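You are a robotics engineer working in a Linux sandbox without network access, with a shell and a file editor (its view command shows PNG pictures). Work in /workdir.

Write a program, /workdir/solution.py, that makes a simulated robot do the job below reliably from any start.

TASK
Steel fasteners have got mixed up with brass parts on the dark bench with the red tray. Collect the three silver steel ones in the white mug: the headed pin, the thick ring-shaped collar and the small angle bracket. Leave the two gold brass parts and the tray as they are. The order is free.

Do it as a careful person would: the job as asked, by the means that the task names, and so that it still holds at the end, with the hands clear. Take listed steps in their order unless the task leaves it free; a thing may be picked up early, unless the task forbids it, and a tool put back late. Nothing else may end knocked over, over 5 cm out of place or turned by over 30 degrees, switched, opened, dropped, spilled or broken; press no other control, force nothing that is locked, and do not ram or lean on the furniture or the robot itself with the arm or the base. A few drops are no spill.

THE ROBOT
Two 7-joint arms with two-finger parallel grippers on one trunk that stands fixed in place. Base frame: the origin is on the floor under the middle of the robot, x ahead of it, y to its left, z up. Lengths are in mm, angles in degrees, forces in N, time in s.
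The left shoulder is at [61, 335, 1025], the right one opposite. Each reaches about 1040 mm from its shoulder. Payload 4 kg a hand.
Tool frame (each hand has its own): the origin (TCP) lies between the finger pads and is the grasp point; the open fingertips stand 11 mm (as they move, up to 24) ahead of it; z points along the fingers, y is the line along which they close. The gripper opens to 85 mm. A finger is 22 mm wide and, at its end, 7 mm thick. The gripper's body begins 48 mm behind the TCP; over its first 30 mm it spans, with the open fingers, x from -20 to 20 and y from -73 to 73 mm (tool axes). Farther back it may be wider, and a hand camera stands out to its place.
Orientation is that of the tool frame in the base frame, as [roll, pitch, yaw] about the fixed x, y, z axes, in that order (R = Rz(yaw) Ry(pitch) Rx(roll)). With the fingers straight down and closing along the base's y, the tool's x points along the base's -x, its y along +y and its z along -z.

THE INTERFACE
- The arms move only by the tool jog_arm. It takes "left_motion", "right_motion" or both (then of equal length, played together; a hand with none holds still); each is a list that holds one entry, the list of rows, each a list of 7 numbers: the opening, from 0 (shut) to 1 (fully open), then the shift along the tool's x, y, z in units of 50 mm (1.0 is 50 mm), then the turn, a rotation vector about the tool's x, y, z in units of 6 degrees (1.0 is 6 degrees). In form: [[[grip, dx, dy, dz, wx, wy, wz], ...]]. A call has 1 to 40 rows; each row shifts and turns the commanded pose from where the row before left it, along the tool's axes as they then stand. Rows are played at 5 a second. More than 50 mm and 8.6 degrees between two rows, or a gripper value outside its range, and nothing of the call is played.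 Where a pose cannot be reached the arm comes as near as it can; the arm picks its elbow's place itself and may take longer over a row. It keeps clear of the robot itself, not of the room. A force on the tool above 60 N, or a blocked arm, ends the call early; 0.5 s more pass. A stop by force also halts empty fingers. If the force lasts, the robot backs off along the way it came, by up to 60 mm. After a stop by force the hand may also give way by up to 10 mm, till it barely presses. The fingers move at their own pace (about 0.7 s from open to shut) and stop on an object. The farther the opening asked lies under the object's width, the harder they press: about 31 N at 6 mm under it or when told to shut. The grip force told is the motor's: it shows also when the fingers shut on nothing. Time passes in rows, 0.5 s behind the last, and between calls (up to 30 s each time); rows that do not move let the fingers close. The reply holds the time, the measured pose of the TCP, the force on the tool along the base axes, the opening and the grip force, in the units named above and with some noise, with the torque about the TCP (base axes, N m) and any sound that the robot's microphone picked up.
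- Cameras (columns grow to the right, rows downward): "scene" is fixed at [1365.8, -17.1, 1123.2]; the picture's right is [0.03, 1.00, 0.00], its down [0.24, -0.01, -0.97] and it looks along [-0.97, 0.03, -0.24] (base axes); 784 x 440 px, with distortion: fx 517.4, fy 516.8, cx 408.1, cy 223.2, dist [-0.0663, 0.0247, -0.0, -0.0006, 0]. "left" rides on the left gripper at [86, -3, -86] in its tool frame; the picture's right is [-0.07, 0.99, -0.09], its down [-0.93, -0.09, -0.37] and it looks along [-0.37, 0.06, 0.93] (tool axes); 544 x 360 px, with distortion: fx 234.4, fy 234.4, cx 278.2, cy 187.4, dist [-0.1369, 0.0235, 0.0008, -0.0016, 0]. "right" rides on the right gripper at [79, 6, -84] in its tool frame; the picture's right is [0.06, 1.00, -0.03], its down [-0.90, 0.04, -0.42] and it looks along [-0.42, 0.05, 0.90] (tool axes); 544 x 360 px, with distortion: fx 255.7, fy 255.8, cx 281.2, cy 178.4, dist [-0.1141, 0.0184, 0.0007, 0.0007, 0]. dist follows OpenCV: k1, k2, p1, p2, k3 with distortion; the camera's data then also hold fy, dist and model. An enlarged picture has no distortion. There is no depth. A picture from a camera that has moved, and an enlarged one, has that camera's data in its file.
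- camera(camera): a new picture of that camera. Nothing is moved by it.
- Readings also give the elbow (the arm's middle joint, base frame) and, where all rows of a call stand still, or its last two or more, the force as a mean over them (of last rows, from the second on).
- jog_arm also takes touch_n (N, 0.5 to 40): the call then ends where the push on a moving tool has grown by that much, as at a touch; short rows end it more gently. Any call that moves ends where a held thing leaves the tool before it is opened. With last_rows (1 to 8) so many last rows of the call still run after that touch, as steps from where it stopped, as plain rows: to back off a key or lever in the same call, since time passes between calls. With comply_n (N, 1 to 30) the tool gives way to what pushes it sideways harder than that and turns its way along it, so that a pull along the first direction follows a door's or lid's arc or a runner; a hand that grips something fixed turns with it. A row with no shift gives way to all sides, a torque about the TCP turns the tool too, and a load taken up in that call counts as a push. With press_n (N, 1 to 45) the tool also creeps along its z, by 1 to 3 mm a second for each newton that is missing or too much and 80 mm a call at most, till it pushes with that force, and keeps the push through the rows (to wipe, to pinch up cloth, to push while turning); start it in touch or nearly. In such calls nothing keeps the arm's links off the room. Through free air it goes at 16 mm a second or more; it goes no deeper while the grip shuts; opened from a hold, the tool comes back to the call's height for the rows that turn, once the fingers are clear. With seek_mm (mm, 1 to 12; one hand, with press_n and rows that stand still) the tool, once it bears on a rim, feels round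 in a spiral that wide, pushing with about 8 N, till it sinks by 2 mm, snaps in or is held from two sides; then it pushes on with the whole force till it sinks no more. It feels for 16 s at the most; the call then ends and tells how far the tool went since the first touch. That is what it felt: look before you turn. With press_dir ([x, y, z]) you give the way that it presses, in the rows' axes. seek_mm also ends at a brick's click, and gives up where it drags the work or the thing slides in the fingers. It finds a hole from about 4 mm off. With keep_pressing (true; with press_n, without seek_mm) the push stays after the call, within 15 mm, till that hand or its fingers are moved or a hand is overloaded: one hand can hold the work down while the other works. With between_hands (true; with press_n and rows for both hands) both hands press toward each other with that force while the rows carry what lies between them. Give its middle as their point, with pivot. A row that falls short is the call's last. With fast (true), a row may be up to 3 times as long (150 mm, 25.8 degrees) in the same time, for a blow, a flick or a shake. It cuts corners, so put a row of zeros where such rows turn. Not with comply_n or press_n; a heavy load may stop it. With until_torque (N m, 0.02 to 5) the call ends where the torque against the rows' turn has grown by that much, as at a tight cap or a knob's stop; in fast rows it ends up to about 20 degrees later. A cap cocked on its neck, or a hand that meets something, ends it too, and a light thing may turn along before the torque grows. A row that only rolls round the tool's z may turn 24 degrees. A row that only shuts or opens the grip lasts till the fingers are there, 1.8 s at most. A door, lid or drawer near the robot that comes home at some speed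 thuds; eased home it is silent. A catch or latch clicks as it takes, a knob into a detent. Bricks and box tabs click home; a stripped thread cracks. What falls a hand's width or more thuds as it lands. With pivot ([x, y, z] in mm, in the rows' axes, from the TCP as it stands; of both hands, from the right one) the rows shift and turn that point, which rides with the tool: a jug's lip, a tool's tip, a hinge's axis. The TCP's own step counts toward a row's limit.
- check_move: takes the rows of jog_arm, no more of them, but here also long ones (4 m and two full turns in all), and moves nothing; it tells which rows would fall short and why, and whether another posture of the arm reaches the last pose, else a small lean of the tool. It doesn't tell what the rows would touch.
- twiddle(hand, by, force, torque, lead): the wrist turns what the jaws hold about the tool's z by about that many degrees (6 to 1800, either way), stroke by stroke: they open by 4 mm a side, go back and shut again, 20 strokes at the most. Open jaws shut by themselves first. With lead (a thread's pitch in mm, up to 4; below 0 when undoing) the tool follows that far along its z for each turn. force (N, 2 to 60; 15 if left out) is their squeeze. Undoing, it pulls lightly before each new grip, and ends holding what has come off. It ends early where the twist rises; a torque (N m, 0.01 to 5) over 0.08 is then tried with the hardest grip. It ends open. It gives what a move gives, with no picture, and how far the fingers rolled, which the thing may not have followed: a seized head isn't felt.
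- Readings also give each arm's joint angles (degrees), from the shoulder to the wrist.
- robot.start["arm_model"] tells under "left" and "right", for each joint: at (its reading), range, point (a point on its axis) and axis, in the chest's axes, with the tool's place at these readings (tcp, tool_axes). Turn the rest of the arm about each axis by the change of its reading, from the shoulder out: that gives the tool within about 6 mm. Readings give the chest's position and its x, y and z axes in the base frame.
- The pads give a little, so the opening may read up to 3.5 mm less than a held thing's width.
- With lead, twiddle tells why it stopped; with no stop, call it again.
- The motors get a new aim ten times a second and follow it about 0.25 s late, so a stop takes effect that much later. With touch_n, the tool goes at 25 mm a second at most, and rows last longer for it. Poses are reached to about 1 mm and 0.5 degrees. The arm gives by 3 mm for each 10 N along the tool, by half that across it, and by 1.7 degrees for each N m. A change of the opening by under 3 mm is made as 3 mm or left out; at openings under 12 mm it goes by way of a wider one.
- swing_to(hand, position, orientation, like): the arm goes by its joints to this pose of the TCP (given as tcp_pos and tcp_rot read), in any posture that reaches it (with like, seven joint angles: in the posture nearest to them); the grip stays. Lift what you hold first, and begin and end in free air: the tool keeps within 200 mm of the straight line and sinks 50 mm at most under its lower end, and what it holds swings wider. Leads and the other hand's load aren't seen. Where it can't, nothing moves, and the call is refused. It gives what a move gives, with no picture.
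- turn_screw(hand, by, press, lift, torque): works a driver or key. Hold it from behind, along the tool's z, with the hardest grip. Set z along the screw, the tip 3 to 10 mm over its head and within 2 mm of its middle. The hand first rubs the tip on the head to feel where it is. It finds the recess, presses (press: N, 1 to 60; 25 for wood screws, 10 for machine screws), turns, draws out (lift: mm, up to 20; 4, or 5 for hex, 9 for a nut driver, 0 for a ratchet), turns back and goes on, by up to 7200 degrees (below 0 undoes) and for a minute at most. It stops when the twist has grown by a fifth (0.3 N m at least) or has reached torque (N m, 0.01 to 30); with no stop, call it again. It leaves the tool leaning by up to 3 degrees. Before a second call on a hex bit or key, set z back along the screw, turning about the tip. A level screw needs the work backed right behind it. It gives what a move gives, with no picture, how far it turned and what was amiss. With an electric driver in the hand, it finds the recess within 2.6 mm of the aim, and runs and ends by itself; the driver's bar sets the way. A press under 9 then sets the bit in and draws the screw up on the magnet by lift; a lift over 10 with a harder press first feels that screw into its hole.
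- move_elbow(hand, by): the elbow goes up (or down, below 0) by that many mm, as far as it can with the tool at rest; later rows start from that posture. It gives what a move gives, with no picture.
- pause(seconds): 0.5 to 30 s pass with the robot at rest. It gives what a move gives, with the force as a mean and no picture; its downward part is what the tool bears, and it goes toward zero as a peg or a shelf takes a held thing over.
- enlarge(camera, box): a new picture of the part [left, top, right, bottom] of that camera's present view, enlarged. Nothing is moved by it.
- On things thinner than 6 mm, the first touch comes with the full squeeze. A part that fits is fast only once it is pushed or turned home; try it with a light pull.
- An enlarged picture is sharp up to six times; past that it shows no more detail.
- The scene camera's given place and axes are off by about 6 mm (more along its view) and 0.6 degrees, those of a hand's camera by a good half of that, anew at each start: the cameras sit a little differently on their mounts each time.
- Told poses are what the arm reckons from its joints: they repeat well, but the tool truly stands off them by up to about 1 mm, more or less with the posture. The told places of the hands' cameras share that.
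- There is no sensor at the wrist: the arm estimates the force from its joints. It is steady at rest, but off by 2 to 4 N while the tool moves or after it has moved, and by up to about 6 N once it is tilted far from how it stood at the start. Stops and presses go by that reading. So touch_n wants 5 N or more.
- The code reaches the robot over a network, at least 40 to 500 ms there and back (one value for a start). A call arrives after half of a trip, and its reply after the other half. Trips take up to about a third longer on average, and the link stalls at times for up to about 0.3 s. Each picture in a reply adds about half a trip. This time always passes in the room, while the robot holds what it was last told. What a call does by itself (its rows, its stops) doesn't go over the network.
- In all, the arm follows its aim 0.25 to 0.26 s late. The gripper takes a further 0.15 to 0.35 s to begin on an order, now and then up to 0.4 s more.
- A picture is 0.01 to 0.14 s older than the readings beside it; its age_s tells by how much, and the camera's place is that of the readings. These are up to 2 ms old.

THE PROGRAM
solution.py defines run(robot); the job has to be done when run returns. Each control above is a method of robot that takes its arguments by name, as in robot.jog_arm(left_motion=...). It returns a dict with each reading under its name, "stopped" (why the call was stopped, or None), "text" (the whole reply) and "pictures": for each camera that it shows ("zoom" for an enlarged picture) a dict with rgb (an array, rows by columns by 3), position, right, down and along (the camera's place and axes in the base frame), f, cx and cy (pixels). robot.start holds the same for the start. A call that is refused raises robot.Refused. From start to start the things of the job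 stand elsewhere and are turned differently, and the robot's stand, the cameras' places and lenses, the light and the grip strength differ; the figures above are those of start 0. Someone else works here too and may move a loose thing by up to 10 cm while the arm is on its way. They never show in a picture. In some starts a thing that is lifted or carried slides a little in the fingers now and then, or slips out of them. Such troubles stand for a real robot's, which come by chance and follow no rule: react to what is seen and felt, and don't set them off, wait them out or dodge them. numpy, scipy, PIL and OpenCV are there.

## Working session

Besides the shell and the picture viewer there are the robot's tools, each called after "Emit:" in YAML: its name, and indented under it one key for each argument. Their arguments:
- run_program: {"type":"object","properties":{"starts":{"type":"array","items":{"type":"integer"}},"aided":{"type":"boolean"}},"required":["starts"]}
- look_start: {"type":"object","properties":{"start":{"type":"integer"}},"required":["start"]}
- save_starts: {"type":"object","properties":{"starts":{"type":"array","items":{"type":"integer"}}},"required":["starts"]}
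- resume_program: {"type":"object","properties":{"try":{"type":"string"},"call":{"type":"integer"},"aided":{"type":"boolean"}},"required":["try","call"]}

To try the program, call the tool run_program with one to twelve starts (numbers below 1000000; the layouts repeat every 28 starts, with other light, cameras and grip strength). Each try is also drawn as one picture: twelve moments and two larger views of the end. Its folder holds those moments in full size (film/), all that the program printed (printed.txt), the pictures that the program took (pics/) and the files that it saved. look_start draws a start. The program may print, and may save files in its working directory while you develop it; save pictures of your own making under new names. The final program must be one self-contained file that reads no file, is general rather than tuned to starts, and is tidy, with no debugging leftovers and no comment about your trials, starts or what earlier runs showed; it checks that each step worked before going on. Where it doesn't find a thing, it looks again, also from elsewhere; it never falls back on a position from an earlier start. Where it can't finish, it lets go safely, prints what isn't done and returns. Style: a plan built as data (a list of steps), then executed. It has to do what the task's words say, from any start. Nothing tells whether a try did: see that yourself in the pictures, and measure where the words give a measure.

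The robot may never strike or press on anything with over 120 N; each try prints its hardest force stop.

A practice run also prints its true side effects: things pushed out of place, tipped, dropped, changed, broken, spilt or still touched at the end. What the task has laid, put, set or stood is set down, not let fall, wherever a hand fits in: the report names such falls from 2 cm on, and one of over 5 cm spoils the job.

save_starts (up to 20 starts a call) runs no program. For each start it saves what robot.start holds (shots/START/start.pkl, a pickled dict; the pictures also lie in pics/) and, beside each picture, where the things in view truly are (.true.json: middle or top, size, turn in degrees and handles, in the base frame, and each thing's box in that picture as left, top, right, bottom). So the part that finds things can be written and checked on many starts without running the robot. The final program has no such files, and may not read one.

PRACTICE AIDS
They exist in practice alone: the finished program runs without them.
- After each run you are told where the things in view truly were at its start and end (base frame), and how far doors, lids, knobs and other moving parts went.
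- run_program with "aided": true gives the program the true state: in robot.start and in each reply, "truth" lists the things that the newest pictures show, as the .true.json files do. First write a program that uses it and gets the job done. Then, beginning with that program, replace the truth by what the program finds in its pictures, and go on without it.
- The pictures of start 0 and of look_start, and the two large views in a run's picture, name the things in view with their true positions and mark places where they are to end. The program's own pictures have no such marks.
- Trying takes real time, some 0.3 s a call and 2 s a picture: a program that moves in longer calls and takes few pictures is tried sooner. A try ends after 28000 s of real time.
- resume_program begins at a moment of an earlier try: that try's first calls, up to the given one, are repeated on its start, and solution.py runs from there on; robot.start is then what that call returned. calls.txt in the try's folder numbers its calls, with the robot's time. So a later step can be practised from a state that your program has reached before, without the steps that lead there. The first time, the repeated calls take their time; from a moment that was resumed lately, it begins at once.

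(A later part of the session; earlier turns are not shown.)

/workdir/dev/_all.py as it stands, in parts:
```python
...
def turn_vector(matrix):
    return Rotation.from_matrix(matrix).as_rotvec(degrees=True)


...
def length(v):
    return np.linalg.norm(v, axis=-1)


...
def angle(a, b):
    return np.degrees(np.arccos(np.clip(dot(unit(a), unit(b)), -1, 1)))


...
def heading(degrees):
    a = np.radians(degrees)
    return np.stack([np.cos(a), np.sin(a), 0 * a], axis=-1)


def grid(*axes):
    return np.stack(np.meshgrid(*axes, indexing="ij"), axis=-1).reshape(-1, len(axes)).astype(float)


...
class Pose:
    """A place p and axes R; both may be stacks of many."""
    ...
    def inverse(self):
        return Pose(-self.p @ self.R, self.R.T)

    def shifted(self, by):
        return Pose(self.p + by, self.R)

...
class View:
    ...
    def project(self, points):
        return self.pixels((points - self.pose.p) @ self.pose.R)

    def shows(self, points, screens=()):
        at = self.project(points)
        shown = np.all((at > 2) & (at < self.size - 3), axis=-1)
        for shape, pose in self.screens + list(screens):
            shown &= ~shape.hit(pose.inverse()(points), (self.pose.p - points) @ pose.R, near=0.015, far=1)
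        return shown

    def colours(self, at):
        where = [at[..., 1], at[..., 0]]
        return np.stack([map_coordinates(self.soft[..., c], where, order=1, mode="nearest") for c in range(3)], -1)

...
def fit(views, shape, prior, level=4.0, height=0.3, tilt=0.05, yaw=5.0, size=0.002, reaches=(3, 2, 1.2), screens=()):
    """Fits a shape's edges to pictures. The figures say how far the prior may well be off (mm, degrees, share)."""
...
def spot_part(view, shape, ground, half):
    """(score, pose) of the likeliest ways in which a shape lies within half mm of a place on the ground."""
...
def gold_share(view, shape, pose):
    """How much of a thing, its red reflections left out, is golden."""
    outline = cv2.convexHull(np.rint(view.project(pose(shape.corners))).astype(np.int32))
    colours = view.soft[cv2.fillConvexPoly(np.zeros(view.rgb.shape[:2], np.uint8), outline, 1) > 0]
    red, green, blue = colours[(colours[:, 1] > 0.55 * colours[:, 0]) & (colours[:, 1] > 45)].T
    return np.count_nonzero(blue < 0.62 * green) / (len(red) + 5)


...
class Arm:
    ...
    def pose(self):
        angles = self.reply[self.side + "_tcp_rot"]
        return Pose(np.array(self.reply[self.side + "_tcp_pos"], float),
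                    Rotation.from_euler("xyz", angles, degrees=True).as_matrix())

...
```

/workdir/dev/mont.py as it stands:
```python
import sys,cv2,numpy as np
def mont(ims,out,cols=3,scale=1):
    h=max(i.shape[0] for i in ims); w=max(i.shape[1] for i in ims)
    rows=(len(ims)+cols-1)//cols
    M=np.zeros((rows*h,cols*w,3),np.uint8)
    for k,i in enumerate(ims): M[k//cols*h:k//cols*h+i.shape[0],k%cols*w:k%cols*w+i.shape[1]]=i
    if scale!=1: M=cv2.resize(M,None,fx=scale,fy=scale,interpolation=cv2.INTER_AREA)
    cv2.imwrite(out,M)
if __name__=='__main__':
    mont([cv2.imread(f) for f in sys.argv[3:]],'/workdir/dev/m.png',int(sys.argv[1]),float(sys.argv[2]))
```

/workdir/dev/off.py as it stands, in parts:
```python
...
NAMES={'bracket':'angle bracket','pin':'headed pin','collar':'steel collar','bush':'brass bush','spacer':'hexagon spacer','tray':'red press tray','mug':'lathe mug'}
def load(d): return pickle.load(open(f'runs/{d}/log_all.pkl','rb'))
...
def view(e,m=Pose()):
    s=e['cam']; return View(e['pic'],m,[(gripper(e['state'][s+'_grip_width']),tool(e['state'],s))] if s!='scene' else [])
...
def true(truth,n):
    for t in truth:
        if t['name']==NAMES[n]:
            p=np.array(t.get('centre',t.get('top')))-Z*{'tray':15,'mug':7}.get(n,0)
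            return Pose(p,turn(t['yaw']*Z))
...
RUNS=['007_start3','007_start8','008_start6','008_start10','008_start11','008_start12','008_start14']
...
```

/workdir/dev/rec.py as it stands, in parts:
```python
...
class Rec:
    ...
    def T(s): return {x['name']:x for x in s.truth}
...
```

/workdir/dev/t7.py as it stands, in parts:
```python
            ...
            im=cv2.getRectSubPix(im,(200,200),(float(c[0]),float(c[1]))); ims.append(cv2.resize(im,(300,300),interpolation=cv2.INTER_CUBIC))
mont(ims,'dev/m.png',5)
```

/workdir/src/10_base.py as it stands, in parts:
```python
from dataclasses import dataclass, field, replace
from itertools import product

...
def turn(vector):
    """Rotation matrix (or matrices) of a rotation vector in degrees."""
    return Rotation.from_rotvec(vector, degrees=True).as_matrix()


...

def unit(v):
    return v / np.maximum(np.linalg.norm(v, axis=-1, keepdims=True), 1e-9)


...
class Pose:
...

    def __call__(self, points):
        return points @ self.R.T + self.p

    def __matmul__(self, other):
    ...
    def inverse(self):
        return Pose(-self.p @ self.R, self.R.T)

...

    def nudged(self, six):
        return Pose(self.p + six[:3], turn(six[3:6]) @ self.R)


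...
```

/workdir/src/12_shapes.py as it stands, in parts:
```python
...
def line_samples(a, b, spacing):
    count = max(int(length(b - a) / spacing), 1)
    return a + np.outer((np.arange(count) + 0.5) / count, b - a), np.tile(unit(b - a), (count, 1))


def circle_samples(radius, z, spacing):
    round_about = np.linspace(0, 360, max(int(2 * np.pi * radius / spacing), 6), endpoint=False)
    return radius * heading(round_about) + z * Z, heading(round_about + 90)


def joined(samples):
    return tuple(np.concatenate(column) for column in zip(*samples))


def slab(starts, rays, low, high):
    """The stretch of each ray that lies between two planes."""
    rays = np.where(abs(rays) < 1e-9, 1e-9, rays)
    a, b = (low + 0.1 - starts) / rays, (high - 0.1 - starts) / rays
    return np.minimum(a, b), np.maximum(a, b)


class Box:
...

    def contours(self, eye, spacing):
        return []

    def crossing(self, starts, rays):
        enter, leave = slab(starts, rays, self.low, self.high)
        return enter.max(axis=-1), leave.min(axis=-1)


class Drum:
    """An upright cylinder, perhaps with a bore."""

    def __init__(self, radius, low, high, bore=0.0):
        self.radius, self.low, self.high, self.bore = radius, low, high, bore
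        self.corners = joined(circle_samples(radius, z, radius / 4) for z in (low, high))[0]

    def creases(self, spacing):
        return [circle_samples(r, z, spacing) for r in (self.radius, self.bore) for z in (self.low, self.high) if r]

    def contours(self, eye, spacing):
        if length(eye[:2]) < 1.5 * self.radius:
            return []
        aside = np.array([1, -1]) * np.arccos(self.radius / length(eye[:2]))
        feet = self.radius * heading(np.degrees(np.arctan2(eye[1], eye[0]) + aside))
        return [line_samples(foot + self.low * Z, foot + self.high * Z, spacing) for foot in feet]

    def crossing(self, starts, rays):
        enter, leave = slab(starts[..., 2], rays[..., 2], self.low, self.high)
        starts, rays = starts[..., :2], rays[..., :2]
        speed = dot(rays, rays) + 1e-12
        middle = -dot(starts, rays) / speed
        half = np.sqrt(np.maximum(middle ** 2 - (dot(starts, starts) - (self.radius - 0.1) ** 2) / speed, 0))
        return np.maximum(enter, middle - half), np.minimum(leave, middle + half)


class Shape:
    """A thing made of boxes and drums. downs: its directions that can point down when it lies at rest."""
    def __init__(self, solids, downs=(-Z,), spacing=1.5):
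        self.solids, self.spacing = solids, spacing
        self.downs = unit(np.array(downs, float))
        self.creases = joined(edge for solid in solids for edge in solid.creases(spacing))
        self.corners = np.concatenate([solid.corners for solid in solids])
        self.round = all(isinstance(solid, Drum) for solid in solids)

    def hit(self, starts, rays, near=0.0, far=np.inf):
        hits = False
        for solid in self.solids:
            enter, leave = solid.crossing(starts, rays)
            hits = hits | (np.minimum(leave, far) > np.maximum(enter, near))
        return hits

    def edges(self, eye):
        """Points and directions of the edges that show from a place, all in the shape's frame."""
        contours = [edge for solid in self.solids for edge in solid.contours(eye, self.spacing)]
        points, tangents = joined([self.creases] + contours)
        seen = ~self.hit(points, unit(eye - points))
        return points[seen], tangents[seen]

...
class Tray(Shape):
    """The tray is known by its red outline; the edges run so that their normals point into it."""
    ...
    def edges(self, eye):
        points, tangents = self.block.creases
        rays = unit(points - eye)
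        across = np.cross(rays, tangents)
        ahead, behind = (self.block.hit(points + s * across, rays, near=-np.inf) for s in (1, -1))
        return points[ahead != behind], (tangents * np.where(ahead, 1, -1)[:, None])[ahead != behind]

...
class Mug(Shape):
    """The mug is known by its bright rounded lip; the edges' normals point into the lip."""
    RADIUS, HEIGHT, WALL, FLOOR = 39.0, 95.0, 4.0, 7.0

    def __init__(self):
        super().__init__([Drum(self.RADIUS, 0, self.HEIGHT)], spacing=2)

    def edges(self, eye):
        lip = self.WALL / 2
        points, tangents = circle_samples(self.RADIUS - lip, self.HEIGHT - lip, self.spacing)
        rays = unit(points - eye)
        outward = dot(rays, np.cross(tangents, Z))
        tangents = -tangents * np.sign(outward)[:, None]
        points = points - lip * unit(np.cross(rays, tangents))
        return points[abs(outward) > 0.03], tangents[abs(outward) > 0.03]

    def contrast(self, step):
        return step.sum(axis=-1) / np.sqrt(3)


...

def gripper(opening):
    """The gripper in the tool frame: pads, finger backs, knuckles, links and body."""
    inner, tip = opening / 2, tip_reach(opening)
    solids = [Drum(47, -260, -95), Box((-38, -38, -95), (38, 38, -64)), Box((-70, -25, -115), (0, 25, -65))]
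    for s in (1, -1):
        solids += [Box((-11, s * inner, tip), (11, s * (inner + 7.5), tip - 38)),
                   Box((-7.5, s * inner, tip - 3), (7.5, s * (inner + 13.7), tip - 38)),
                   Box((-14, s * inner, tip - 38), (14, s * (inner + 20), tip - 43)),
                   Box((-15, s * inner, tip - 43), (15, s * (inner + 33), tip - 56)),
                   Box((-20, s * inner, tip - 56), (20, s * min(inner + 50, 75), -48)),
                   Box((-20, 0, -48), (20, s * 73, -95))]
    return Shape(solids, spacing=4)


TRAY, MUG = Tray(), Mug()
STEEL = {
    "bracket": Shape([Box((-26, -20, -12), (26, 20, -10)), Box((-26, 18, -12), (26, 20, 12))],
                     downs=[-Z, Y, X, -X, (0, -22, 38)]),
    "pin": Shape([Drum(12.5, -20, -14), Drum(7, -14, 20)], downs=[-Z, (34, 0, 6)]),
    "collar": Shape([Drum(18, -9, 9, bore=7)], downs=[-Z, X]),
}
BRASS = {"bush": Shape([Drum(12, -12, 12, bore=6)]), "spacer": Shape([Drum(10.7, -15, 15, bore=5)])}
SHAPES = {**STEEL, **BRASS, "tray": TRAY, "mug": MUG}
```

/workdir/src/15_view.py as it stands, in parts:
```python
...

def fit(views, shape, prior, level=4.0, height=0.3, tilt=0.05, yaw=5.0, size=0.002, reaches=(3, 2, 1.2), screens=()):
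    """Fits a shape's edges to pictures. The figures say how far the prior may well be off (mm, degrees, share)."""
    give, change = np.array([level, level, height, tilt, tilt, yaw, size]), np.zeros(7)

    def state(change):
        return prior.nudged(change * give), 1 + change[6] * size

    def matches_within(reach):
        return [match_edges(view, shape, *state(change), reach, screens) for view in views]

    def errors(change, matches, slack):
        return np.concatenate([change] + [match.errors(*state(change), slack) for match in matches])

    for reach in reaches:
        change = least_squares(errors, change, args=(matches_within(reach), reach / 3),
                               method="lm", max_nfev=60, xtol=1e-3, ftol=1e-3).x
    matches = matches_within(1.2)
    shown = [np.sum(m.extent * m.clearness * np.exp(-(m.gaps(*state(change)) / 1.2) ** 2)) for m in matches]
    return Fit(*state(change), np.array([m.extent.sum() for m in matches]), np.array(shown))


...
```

```bash
cd /workdir && python - <<'E'
import re
s=open('src/12_shapes.py').read()
a=s.index('class Drum:'); b=s.index('    def crossing(self, starts, rays):\n        enter, leave = slab(starts[..., 2]')
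s=s[:a]+'''class Drum:
    """An upright cylinder, perhaps with a bore and with chamfered ends."""

    def __init__(self, radius, low, high, bore=0.0, chamfer=0.0):
        self.radius, self.low, self.high, self.bore, self.chamfer = radius, low, high, bore, chamfer
        self.corners = joined(circle_samples(radius, z, radius / 4) for z in (low, high))[0]

    def creases(self, spacing):
        return [circle_samples(self.bore, z, spacing) for z in (self.low, self.high) if self.bore]

    def contours(self, eye, spacing):
        edges = [circle_samples(self.radius - self.chamfer, z, spacing) if (eye[2] - z) * out > 0
                 else circle_samples(self.radius, z - out * self.chamfer, spacing)
                 for z, out in ((self.low, -1), (self.high, 1))]
        if length(eye[:2]) > 1.5 * self.radius:
            aside = np.array([1, -1]) * np.arccos(self.radius / length(eye[:2]))
            feet = self.radius * heading(np.degrees(np.arctan2(eye[1], eye[0]) + aside))
            edges += [line_samples(foot + self.low * Z, foot + self.high * Z, spacing) for foot in feet]
        return edges

    def skin(self, spacing):
        """Points all over the solid."""
        return joined(circle_samples(r, z, spacing) for r in spread(self.bore, self.radius, spacing)
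                      for z in spread(self.low, self.high, spacing) if r == self.radius or z in (self.low, self.high))[0]

'''+s[b:]
s=s.replace('''    def contours(self, eye, spacing):
        return []

    def crossing''','''    def contours(self, eye, spacing):
        return []

    def skin(self, spacing):
        points = grid(*(spread(a, b, spacing) for a, b in zip(self.low, self.high)))
        return points[np.any((points == self.low) | (points == self.high), axis=1)]

    def crossing''')
s=s.replace('''        self.creases = joined(edge for solid in solids for edge in solid.creases(spacing))''','''        self.creases = [edge for solid in solids for edge in solid.creases(spacing)]''')
s=s.replace("joined([self.creases] + contours)","joined(self.creases + contours)")
s=s.replace("points, tangents = self.block.creases","points, tangents = joined(self.block.creases)")
s=s.replace('Shape([Drum(12.5, -20, -14), Drum(7, -14, 20)], downs=[-Z, (34, 0, 6)])','Shape([Drum(13, -20, -12, chamfer=1.5), Drum(7, -13, 20, chamfer=1.5)], downs=[-Z, (32, 0, 6)])')
s=s.replace('Drum(18, -9, 9, bore=7)','Drum(18, -9, 9, bore=7.2, chamfer=1)')
s=s.replace('''def joined(samples):''','''def spread(a, b, spacing):
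    return np.linspace(a, b, int(np.ceil((b - a) / spacing)) + 1)


def joined(samples):''')
open('src/12_shapes.py','w').write(s)
E
cat dev/t2.py; cat > dev/t9.py <<'E'
from off import *
M=pickle.load(open('dev/mounts.pkl','rb'))
for n in ('pin','collar','bracket','mug'):
  for d in RUNS:
    L=load(d); m=Pose(*M[d])
    E=[e for e in L[1:] if e['tag']==(NAMES[n] if n!='mug' else n) and e['zoom']]
    if len(E)<2: continue
    V=[view(e,m) for e in E]; p=true(E[0]['truth']+E[1]['truth']+L[0]['start']['truth'],n)
    f=fit(V,SHAPES[n],p.shifted(np.array([1,-1,2])),height=5,size=.04,reaches=(3,2,1.2,1)); g=fit(V,SHAPES[n],p.shifted(np.array([1,-1,2])),height=5,reaches=(3,2,1.2,1))
    print(n,d,f.pose.p-p.p,'%.3f'%f.size,f.share,'|',g.pose.p-p.p,g.share,'%.0f'%angle(V[0].pose.p-p.p,V[1].pose.p-p.p))
E
Q=1 python dev/t9.py
```

```text
from off import *
M={}
for d in ['010_start5','010_start2','010_start10']:
    print(mount_of([e for e in load(d) if e['tag']=='fing' and e['zoom']][:2])[1])
for d in RUNS:
    L=load(d); E=[e for e in L if e['tag']=='cal']; tr=sum([e['truth'] for e in E],[])
    t0=time.time(); m,o=mount_of(E); M[d]=(m.p,m.R)
    V=[view(e) for e in L if e['tag']=='over']; t=true(tr,'tray'); p=spot_tray(V+startviews(L[0]['start'])[:1]); ms=list(spot_mugs(V,p.p,540))
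    f=fit([view(e,m) for e in E[:2]],TRAY,p,level=20,height=20,size=.003,reaches=(25,12,6,4))
    print(d,'mount',m.p,o[:,:3].std(0),'sh %.2f'%o[:,6].min(),'spot',p.p-t.p,'tray',f.pose.p-t.p,f.share,'mug',ms[0].p-true(tr,'mug').p)
    for n in ['mug','bracket','pin','collar']:
        E=[e for e in L if e['tag'] in(n,NAMES[n]) and e['zoom']]
        if not E: continue
        t=true(E[0]['truth'],n); V=[view(e,m) for e in E]
        f=fit(V,SHAPES[n],t,height=5,size=.02); 
        print('    ',n,f.pose.p-t.p+(Z*93*(f.size-1) if n=='mug' else 0),'%.3f'%f.size,f.share)
pickle.dump(M,open('dev/mounts.pkl','wb'))
pin 007_start3 [ 2.69  0.07 -1.01] 0.947 [0.63 0.63] | [-0.15  0.61 -0.31] [0.7 0.7] 0
pin 007_start8 [ 0.37  0.52 -0.36] 0.988 [0.84 0.79] | [ 0.37  0.49 -0.47] [0.83 0.76] 42
pin 008_start6 [ 0.35 -0.01 -0.31] 0.987 [0.82 0.81] | [ 0.35  0.05 -0.42] [0.82 0.8 ] 46
pin 008_start10 [-0.25  0.84  0.5 ] 0.984 [0.86 0.86] | [-0.25  0.85  0.37] [0.85 0.86] 30
pin 008_start11 [-0.85 -0.54  0.29] 0.990 [0.85 0.87] | [-0.85 -0.55  0.23] [0.86 0.86] 30
pin 008_start12 [ 1.22 -0.76  1.51] 0.980 [0.85 0.87] | [ 1.2  -0.75  1.5 ] [0.84 0.84] 34
pin 008_start14 [ 0.4  -1.03  1.26] 0.975 [0.83 0.82] | [ 0.39 -1.1   0.94] [0.81 0.75] 9
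collar 007_start8 [ 0.02  0.69 -1.36] 0.999 [0.8  0.79] | [ 0.02  0.69 -1.37] [0.8  0.79] 37
collar 008_start10 [-0.96 -0.6  -0.29] 0.996 [0.87 0.54] | [-0.95 -0.69 -0.47] [0.87 0.54] 50
collar 008_start12 [ 1.04 -0.98  0.94] 0.997 [0.88 0.82] | [ 1.03 -0.99  0.9 ] [0.88 0.82] 38
collar 008_start14 [1.33 0.22 1.68] 0.988 [0.81 0.81] | [ 2.08 -1.17 -0.15] [0.81 0.81] 0
bracket 007_start3 [ 0.03 -0.05 -0.23] 0.991 [0.72 0.73] | [ 0.13  0.01 -0.28] [0.71 0.72] 52
bracket 007_start8 [ 0.71  0.74 -1.83] 0.994 [0.9  0.92] | [ 0.75  0.76 -1.89] [0.9  0.92] 34
bracket 008_start10 [-0.17  0.3   0.46] 0.980 [0.89 0.66] | [0.18 0.31 0.33] [0.86 0.56] 48
bracket 008_start12 [ 1.24 -0.45  0.48] 0.988 [0.91 0.94] | [ 1.34 -0.43  0.37] [0.9  0.91] 34
bracket 008_start14 [-0.73 -1.11  1.15] 0.975 [0.55 0.94] | [ 0.03 -1.04  1.17] [0.8  0.68] 34
mug 007_start3 [-0.39 -0.05 -1.98] 1.029 [0.97 0.98] | [-0.55  0.07  2.67] [0.78 0.83] 21
mug 007_start8 [ 0.37  0.17 -0.89] 1.024 [0.97 0.97] | [0.29 0.27 2.  ] [0.9  0.83] 27
mug 008_start6 [-0.24  0.57 -1.44] 1.027 [0.97 0.98] | [-0.3   0.74  2.5 ] [0.83 0.79] 24
mug 008_start10 [-1.34  0.96 -0.54] 1.024 [0.98 0.98] | [-1.47  0.8   1.84] [0.85 0.92] 24
mug 008_start11 [-0.33 -0.96 -1.19] 1.027 [0.96 0.98] | [-0.37 -1.18  2.22] [0.69 0.86] 30
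mug 008_start12 [-0.22 -1.   -1.23] 1.029 [0.95 0.97] | [-0.13 -1.11  2.41] [0.72 0.83] 27
mug 008_start14 [ 0.65 -0.89 -1.81] 1.025 [0.9  0.95] | [ 0.59 -1.44  1.86] [0.6 0.9] 26
```

```bash
cd /workdir && sed -i 's/RADIUS, HEIGHT, WALL, FLOOR = 39.0, 95.0, 4.0, 7.0/RADIUS, HEIGHT, WALL, BORE, FLOOR = 40.0, 96.0, 4.0, 34.7, 7.0/' src/12_shapes.py && cat > dev/t10.py <<'E'
from off import *
M=pickle.load(open('dev/mounts.pkl','rb'))
for d in RUNS:
    L=load(d); m=Pose(*M[d])
    E=[e for e in L[1:] if e['tag']=='cal']; tr=sum([e['truth'] for e in E],[]); t=true(tr,'tray')
    for e in E[:2]:
      v=view(e,m); t0=time.time(); o=''
      for n in list(STEEL)+list(BRASS):
        p=true(tr,n); c=spot_part(v,SHAPES[n],t.p+4*Z,140)
        rank=[i for i,(s,q) in enumerate(c) if length(q.p-p.p)<5 and (n!='bracket' or length(turn_vector(q.R.T@p.R))<10)]
        o+=f" {n} r{rank[:1]} {c[rank[0]][0] if rank else 0:.0f}/{[s for i,(s,q) in enumerate(c+[(0,0)]) if i not in rank][0]:.0f} g{gold_share(v,SHAPES[n],p):.2f}"
      print(d,'%.0f %.0f'%(length(v.pose.p-t.p),angle(v.pose.p-t.p,Z)),o,'%.1fs'%(time.time()-t0))
E
Q=1 python dev/t10.py
```

```text
007_start3 319 12  bracket r[0] 110/87 g0.00 pin r[0] 45/13 g0.00 collar r[0] 119/23 g0.00 bush r[0] 70/0 g0.91 spacer r[] 0/57 g0.98 2.2s
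007_start3 317 37  bracket r[0] 87/67 g0.00 pin r[0] 54/35 g0.00 collar r[0] 103/54 g0.00 bush r[0] 56/0 g0.97 spacer r[] 0/43 g0.97 2.2s
007_start8 318 1  bracket r[2] 84/106 g0.00 pin r[] 0/66 g0.00 collar r[0] 100/20 g0.00 bush r[0] 73/0 g0.83 spacer r[] 0/62 g0.93 2.2s
007_start8 312 38  bracket r[] 0/96 g0.00 pin r[0] 49/37 g0.00 collar r[0] 99/65 g0.00 bush r[0] 66/0 g0.96 spacer r[] 0/65 g0.79 2.2s
008_start6 318 1  bracket r[1] 86/108 g0.00 pin r[] 0/67 g0.00 collar r[0] 101/16 g0.00 bush r[0] 71/0 g0.97 spacer r[] 0/60 g0.95 2.1s
008_start6 314 41  bracket r[0] 108/57 g0.00 pin r[0] 50/41 g0.00 collar r[0] 101/68 g0.00 bush r[0] 76/0 g0.96 spacer r[] 0/80 g0.87 2.0s
008_start10 308 4  bracket r[1] 102/105 g0.00 pin r[] 0/74 g0.00 collar r[0] 104/20 g0.00 bush r[0] 74/0 g0.92 spacer r[] 0/64 g0.98 2.2s
008_start10 307 33  bracket r[0] 84/84 g0.00 pin r[] 0/52 g0.00 collar r[0] 106/52 g0.00 bush r[0] 56/0 g0.93 spacer r[] 0/49 g0.99 2.2s
008_start11 321 3  bracket r[2] 93/113 g0.00 pin r[] 0/77 g0.00 collar r[0] 102/20 g0.00 bush r[0] 73/0 g0.96 spacer r[] 0/65 g0.97 2.0s
008_start11 319 26  bracket r[0] 107/62 g0.00 pin r[0] 51/19 g0.00 collar r[0] 110/39 g0.00 bush r[] 0/49 g0.90 spacer r[] 0/46 g0.97 2.1s
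008_start12 310 2  bracket r[2] 85/93 g0.00 pin r[] 0/73 g0.00 collar r[0] 100/21 g0.00 bush r[0] 72/0 g0.90 spacer r[] 0/64 g0.91 2.1s
008_start12 309 17  bracket r[0] 99/91 g0.00 pin r[0] 44/16 g0.00 collar r[0] 117/29 g0.00 bush r[0] 66/0 g0.98 spacer r[] 0/56 g0.97 2.0s
008_start14 314 7  bracket r[0] 113/99 g0.00 pin r[] 0/65 g0.00 collar r[0] 110/25 g0.00 bush r[0] 76/0 g0.93 spacer r[] 0/70 g0.98 2.0s
008_start14 311 34  bracket r[1] 80/85 g0.00 pin r[0] 57/36 g0.00 collar r[0] 104/38 g0.00 bush r[0] 56/0 g0.95 spacer r[] 0/43 g0.95 2.0s
```

```bash
cd /workdir && cat > dev/t11.py <<'E'
from off import *
ims=[]
for d in RUNS+['010_start5','010_start2']:
    L=load(d); E=[e for e in L[1:] if e['tag'] in('cal','over')]; tr=sum([e['truth'] for e in E],[]); t=true(tr,'tray')
    steps=np.arange(-600,601,3.); P=t(grid(steps,steps,[100])).reshape(len(steps),len(steps),3); S=[]
    for e in E:
        v=view(e); c=v.colours(v.project(P)); c[~v.shows(P)]=np.nan; S.append(c)
    im=np.nan_to_num(np.nanmean(S,0)); im=np.ascontiguousarray((255*(im/255)**.6)[...,::-1].astype(np.uint8).transpose(1,0,2))
    for y in (100,200,300): cv2.line(im,(0,200+y//3),(30,200+y//3),(0,255,255)); cv2.line(im,(190,200+y//3),(210,200+y//3),(0,255,255))
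    cv2.putText(im,d,(5,20),0,.6,(0,255,255),2); ims.append(im)
mont(ims,'dev/m.png',3)
for s in range(16):
    tr=sum([(lambda j:j if isinstance(j,list) else j.get('things',j))(json.load(open(f))) for f in glob.glob(f'shots/{s}/pics/*.true.json')],[])
    t=true(tr,'tray'); pu=[t.inverse()(np.array(x['centre']))[1] for x in tr if 'punch' in x['name']]
    print(s,t.p,'mug local',t.inverse()(true(tr,'mug').p),'punch y',np.round([min(pu),max(pu)]) if pu else None)
E
Q=1 python dev/t11.py 2>&1 | grep -v Warn
```

```text
  im=np.nan_to_num(np.nanmean(S,0)); im=np.ascontiguousarray((255*(im/255)**.6)[...,::-1].astype(np.uint8).transpose(1,0,2))
Traceback (most recent call last):
  File "/workdir/dev/t11.py", line 14, in <module>
    t=true(tr,'tray'); pu=[t.inverse()(np.array(x['centre']))[1] for x in tr if 'punch' in x['name']]
                           ^^^^^^^^^
AttributeError: 'NoneType' object has no attribute 'inverse'
```

View /workdir/dev/m.png

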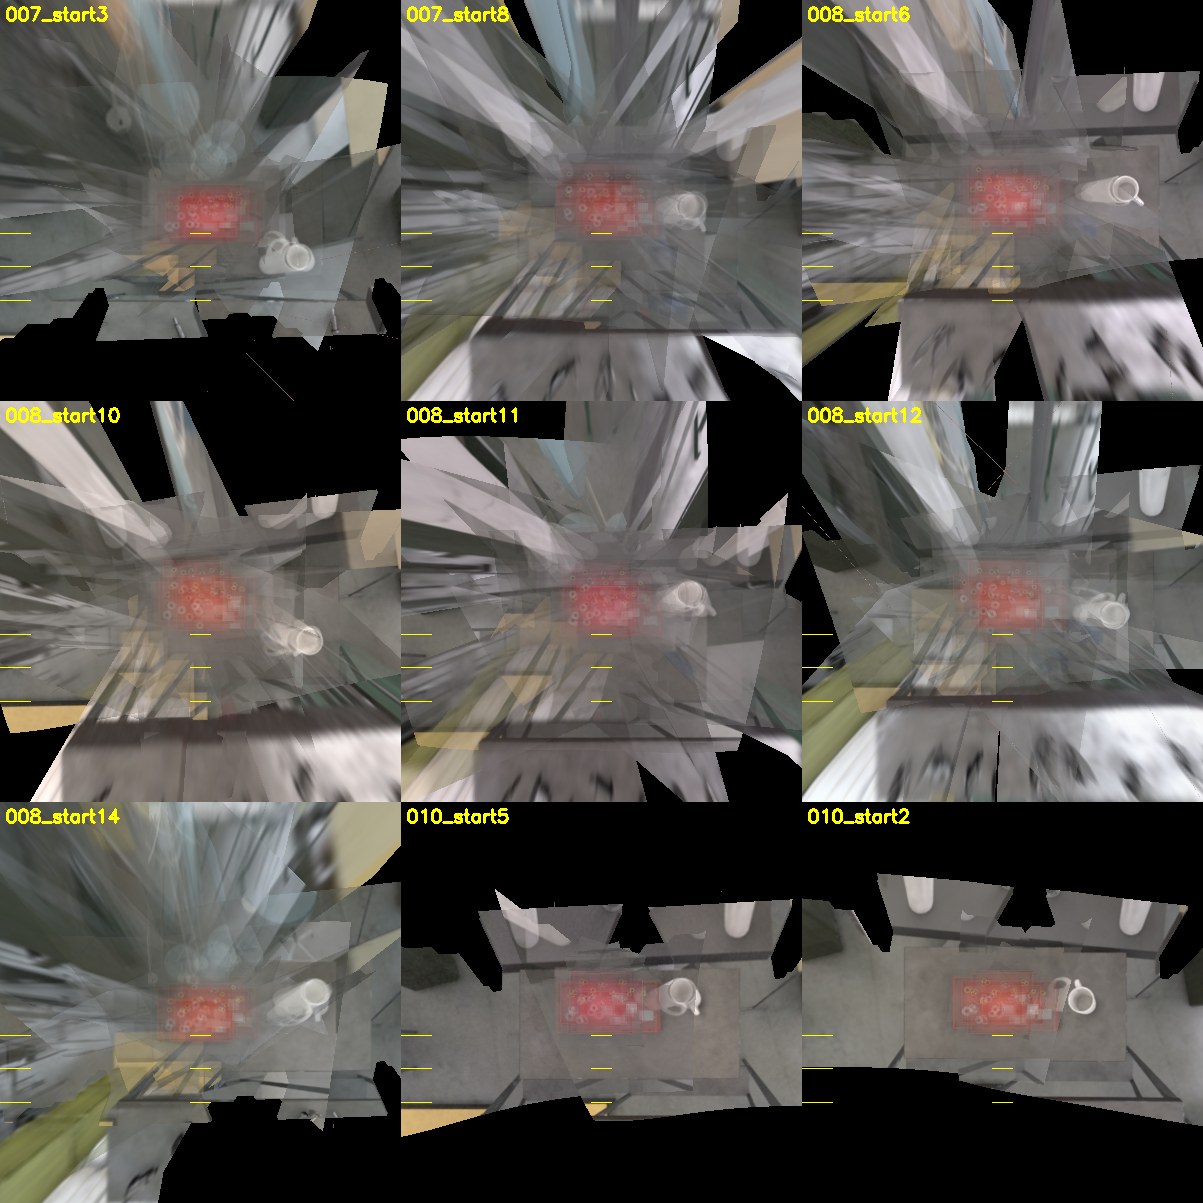

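```bash
cd /workdir && python - <<'E'
s=open('src/10_base.py').read()
s=s.replace("from dataclasses import dataclass, field, replace\nfrom itertools import product","from collections import deque\nfrom dataclasses import dataclass, field, replace\nfrom functools import lru_cache\nfrom itertools import islice, product")
s=s.replace('''    def __call__(self, points):
        return points @ self.R.T + self.p
''','''    def __call__(self, points):
        return rotated(self.R, points) + self.p
''')
s=s.replace('''        return Pose(-self.p @ self.R, self.R.T)''','''        back = self.R.swapaxes(-1, -2)
        return Pose(-rotated(back, self.p), back)''')
s=s.replace('''def unit(v):''','''def rotated(matrix, v):
    return v @ matrix.T if matrix.ndim == 2 else (matrix @ v[..., None])[..., 0]


def unit(v):''')
s=s.replace('''    def nudged(self, six):
        return Pose(self.p + six[:3], turn(six[3:6]) @ self.R)''','''    def nudged(self, six, axes=np.eye(3)):
        return Pose(self.p + axes @ six[:3], turn(axes @ six[3:6]) @ self.R)''')
open('src/10_base.py','w').write(s)

s=open('src/12_shapes.py').read()
s=s.replace('''    def crossing(self, starts, rays):
        enter, leave = slab(starts, rays, self.low, self.high)''','''    def distance(self, points):
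        return length(points - np.clip(points, self.low, self.high))

    def crossing(self, starts, rays):
        enter, leave = slab(starts, rays, self.low, self.high)''')
s=s.replace('''    def crossing(self, starts, rays):
        enter, leave = slab(starts[..., 2]''','''    def distance(self, points):
        z = points[..., 2]
        return np.hypot(np.maximum(length(points[..., :2]) - self.radius, 0), z - np.clip(z, self.low, self.high))

    def crossing(self, starts, rays):
        enter, leave = slab(starts[..., 2]''')
s=s.replace('''        """Points all over the solid."""\n''','')
s=s.replace('''        self.round = all(''','''        self.skin = np.concatenate([solid.skin(2 * spacing) for solid in solids])
        self.round = all(''')
s=s.replace('''    def hit(self, starts''','''    def clearance(self, points):
        return min(solid.distance(points).min(initial=np.inf) for solid in self.solids)

    def hit(self, starts''')
s=s.replace("super().__init__([Drum(self.RADIUS, 0, self.HEIGHT)], spacing=2)","super().__init__([Drum(self.RADIUS, 0, self.HEIGHT), Box((0, -10, 0), (80, 10, 88))], spacing=2)")
s=s.replace('''def gripper(opening):
    """The gripper in the tool frame: pads, finger backs, knuckles, links and body."""''','''@lru_cache(maxsize=None)
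def gripper(opening):
    """The gripper in the tool frame: pads, finger backs, knuckles, links and body."""''')
s=s.replace('''TRAY, MUG = Tray(), Mug()''','''CAMERA = Shape([Box((55, -30, -175), (115, 30, -65))], spacing=6)
TRAY, MUG = Tray(), Mug()''')
s=s.replace('''BRASS = {"bush": Shape([Drum(12, -12, 12, bore=6)]), "spacer": Shape([Drum(10.7, -15, 15, bore=5)])}
SHAPES = {**STEEL, **BRASS, "tray": TRAY, "mug": MUG}''','''BRASS = Shape([Drum(14, 0, 32)])''')
open('src/12_shapes.py','w').write(s)

s=open('src/15_view.py').read()
s=s.replace('''def fit(views, shape, prior, level=4.0, height=0.3, tilt=0.05, yaw=5.0, size=0.002, reaches=(3, 2, 1.2), screens=()):''','''def fit(views, shape, prior, level=4.0, height=0.3, tilt=0.05, yaw=5.0, size=0.002, reaches=(3, 2, 1.2),
        screens=(), axes=np.eye(3)):''')
s=s.replace("return prior.nudged(change * give), 1","return prior.nudged(change * give, axes), 1")
open('src/15_view.py','w').write(s)
E
python -c "import numpy,scipy,cv2,sys;print(numpy.__version__,scipy.__version__,cv2.__version__,sys.version)"; grep -rn -i "mug" runs/00[2-6]*/printed.txt | head -5; ls runs/006_start5 runs/006_start5/film; head -c 600 shots/0/pics/*scene*.true.json
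```

```text
2.3.5 1.16.1 4.12.0 3.13.15 (main, Aug  5 2026, 12:25:43) [GCC 15.3.0]
runs/002_start1/printed.txt:1:<class 'list'> [{'name': 'steel collar', 'centre': [471.0, 245.0, 755.0], 'size': [36.0, 36.0, 18.0], 'yaw': -90.0, 'tilt': 0, 'foot_top_z': [746.0, 764.0]}, {'name': 'lathe mug', 'top': [497.0, -113.0, 749.0], 'size': [51.0, 51.0], 'yaw': 78.0}, {'name': 'headed pin', 'centre': [411.0, 165.0, 766.0], 'size': [26.
runs/002_start1/printed.txt:51:{'stopped': None, 'text': 'right hand would fall short: row 1, 2 (row 1: joint 4 at its end (1 is at the shoulder); short by 258.0 mm and 0.0 degrees; no clear posture reaches the last pose from here)', 'right hand would fall short': 'row 1, 2 (row 1: joint 4 at its end (1 is at the shoulder); short by 258.0 mm and 0.0 degrees; no clear posture reaches the last pose from here)', 'truth': [{'name': 'steel collar', 'centre': [471.0, 245.0, 755.0], 'size': [36.0, 36.0, 18.0], 'yaw': -90.0, 'tilt': 0, 'foot_top_z': [746.0, 764.0]}, {'name': 'lathe mug', 'top': [497.0, -113.0, 749.0], 'size': [51.0, 51.0], 'yaw': 78.0}, {'name': 'headed pin', 'centre': [411.0, 165.0, 766.0], 'size': [26.0, 26.0, 40.0], 'yaw': -90.0, 'tilt': 0, 'foot_top_z': [746.0, 786.0]}, {'name': 'angle bracket', 'centre': [471.0, 85.0, 758.0], 'size': [52.0, 40.0, 24.0], 'yaw': -90.0, 'tilt': 0, 'foot_top_z': [746.0, 770.0]}, {'name': 'mug', 'centre': [500.0, -95.0, 790.0], 'size': [116.0, 78.0, 95.0], 'yaw': 78.0, 'tilt': 0, 'foot_top_z': [742.0, 837.0], 'handles': [[511.0, -43.0, 798.0]]}, {'name': 'hexagon spacer', 'centre': [396.0, 80.0, 761.0], 'size': [23.0, 20.0, 30.0], 'yaw': -90.0, 'tilt': 0, 'foot_top_z': [746.0, 776.0]}, {'name': 'piercing punch', 'centre': [807.0, -123.0, 861.0], 'size': [24.0, 23.0, 68.0], 'yaw': 121.0, 'tilt': 95, 'foot_top_z':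 [844.0, 879.0]}, {'name': 'red press tray', 'centre': [441.0, 165.0, 757.0], 'size': [260.0, 180.0, 30.0], 'yaw': -90.0, 'tilt': 0, 'foot_top_z': [742.0, 772.0]}, {'name': 'piercing punch', 'centre': [796.0, 66.0, 861.0], 'size': [24.0, 23.0, 68.0], 'yaw': -87.0, 'tilt': 95, 'foot_top_z': [844.0, 879.0]}, {'name': 'brass bush', 'centre': [396.0, 245.0, 758.0], 'size': [24.0, 24.0, 24.0], 'yaw': -90.0, 'tilt': 0, 'foot_top_z': [746.0, 770.0]}, {'name': 'piercing punch', 'centre': [792.0, -374.0, 861.0], 'size': [24.0, 23.0, 68.0], 'yaw': -91.0, 'tilt': 95, 'foot_top_z': [844.0, 879.0]}, {'name': 'piercing punch', 'centre': [882.0, -209.0, 861.0], 'size': [24.0, 23.0, 68.0], 'yaw': -68.0, 'tilt': 95, 'foot_top_z': [844.0, 879.0]}, {'name': 'piercing punch', 'centre': [811.0, 138.0, 861.0], 'size': [24.0, 23.0, 68.0], 'yaw': -62.0, 'tilt': 95, 'foot_top_z': [844.0, 879.0]}, {'name': 'piercing punch', 'centre': [894.0, -15.0, 861.0], 'size': [24.0, 23.0, 68.0], 'yaw': -109.0, 'tilt': 95, 'foot_top_z': [844.0, 879.0]}, {'name': 'piercing punch', 'centre': [866.0, -317.0, 861.0], 'size': [24.0, 23.0, 68.0], 'yaw': -124.0, 'tilt': 95, 'foot_top_z': [844.0, 879.0]}, {'name': 'piercing punch', 'centre': [796.0, 234.0, 861.0], 'size': [24.0, 23.0, 68.0], 'yaw': 125.0, 'tilt': 95, 'foot_top_z': [844.0, 879.0]}], 'pictures': {}}
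runs/006_start5:
calls.txt
film
film.png
log_right.pkl
pics
printed.txt
solution.py

runs/006_start5/film:
00_0s.png
01_11s.png
02_17s.png
03_23s.png
04_29s.png
05_36s.png
06_41s.png
07_50s.png
08_60s.png
09_71s.png
10_81s.png
11_86s.png
{"time_s": 0.0, "things": [{"name": "steel collar", "centre": [703.0, -159.0, 760.0], "size": [36.0, 36.0, 18.0], "yaw": 90.0, "tilt": 0, "foot_top_z": [751.0, 769.0], "box": [290, 348, 316, 371]}, {"name": "lathe mug", "top": [759.0, 147.0, 754.0], "size": [51.0, 51.0], "yaw": 63.0}, {"name": "headed pin", "centre": [762.0, -79.0, 771.0], "size": [26.0, 26.0, 40.0], "yaw": 90.0, "tilt": 0, "foot_top_z": [751.0, 791.0], "box": [347, 357, 367, 393]}, {"name": "angle bracket", "centre": [702.0, 1.0, 763.0], "size": [52.0, 40.0, 24.0], "yaw": 90.0, "tilt": 0, "foot_top_z": [751.0, 775.0], "box": 
```

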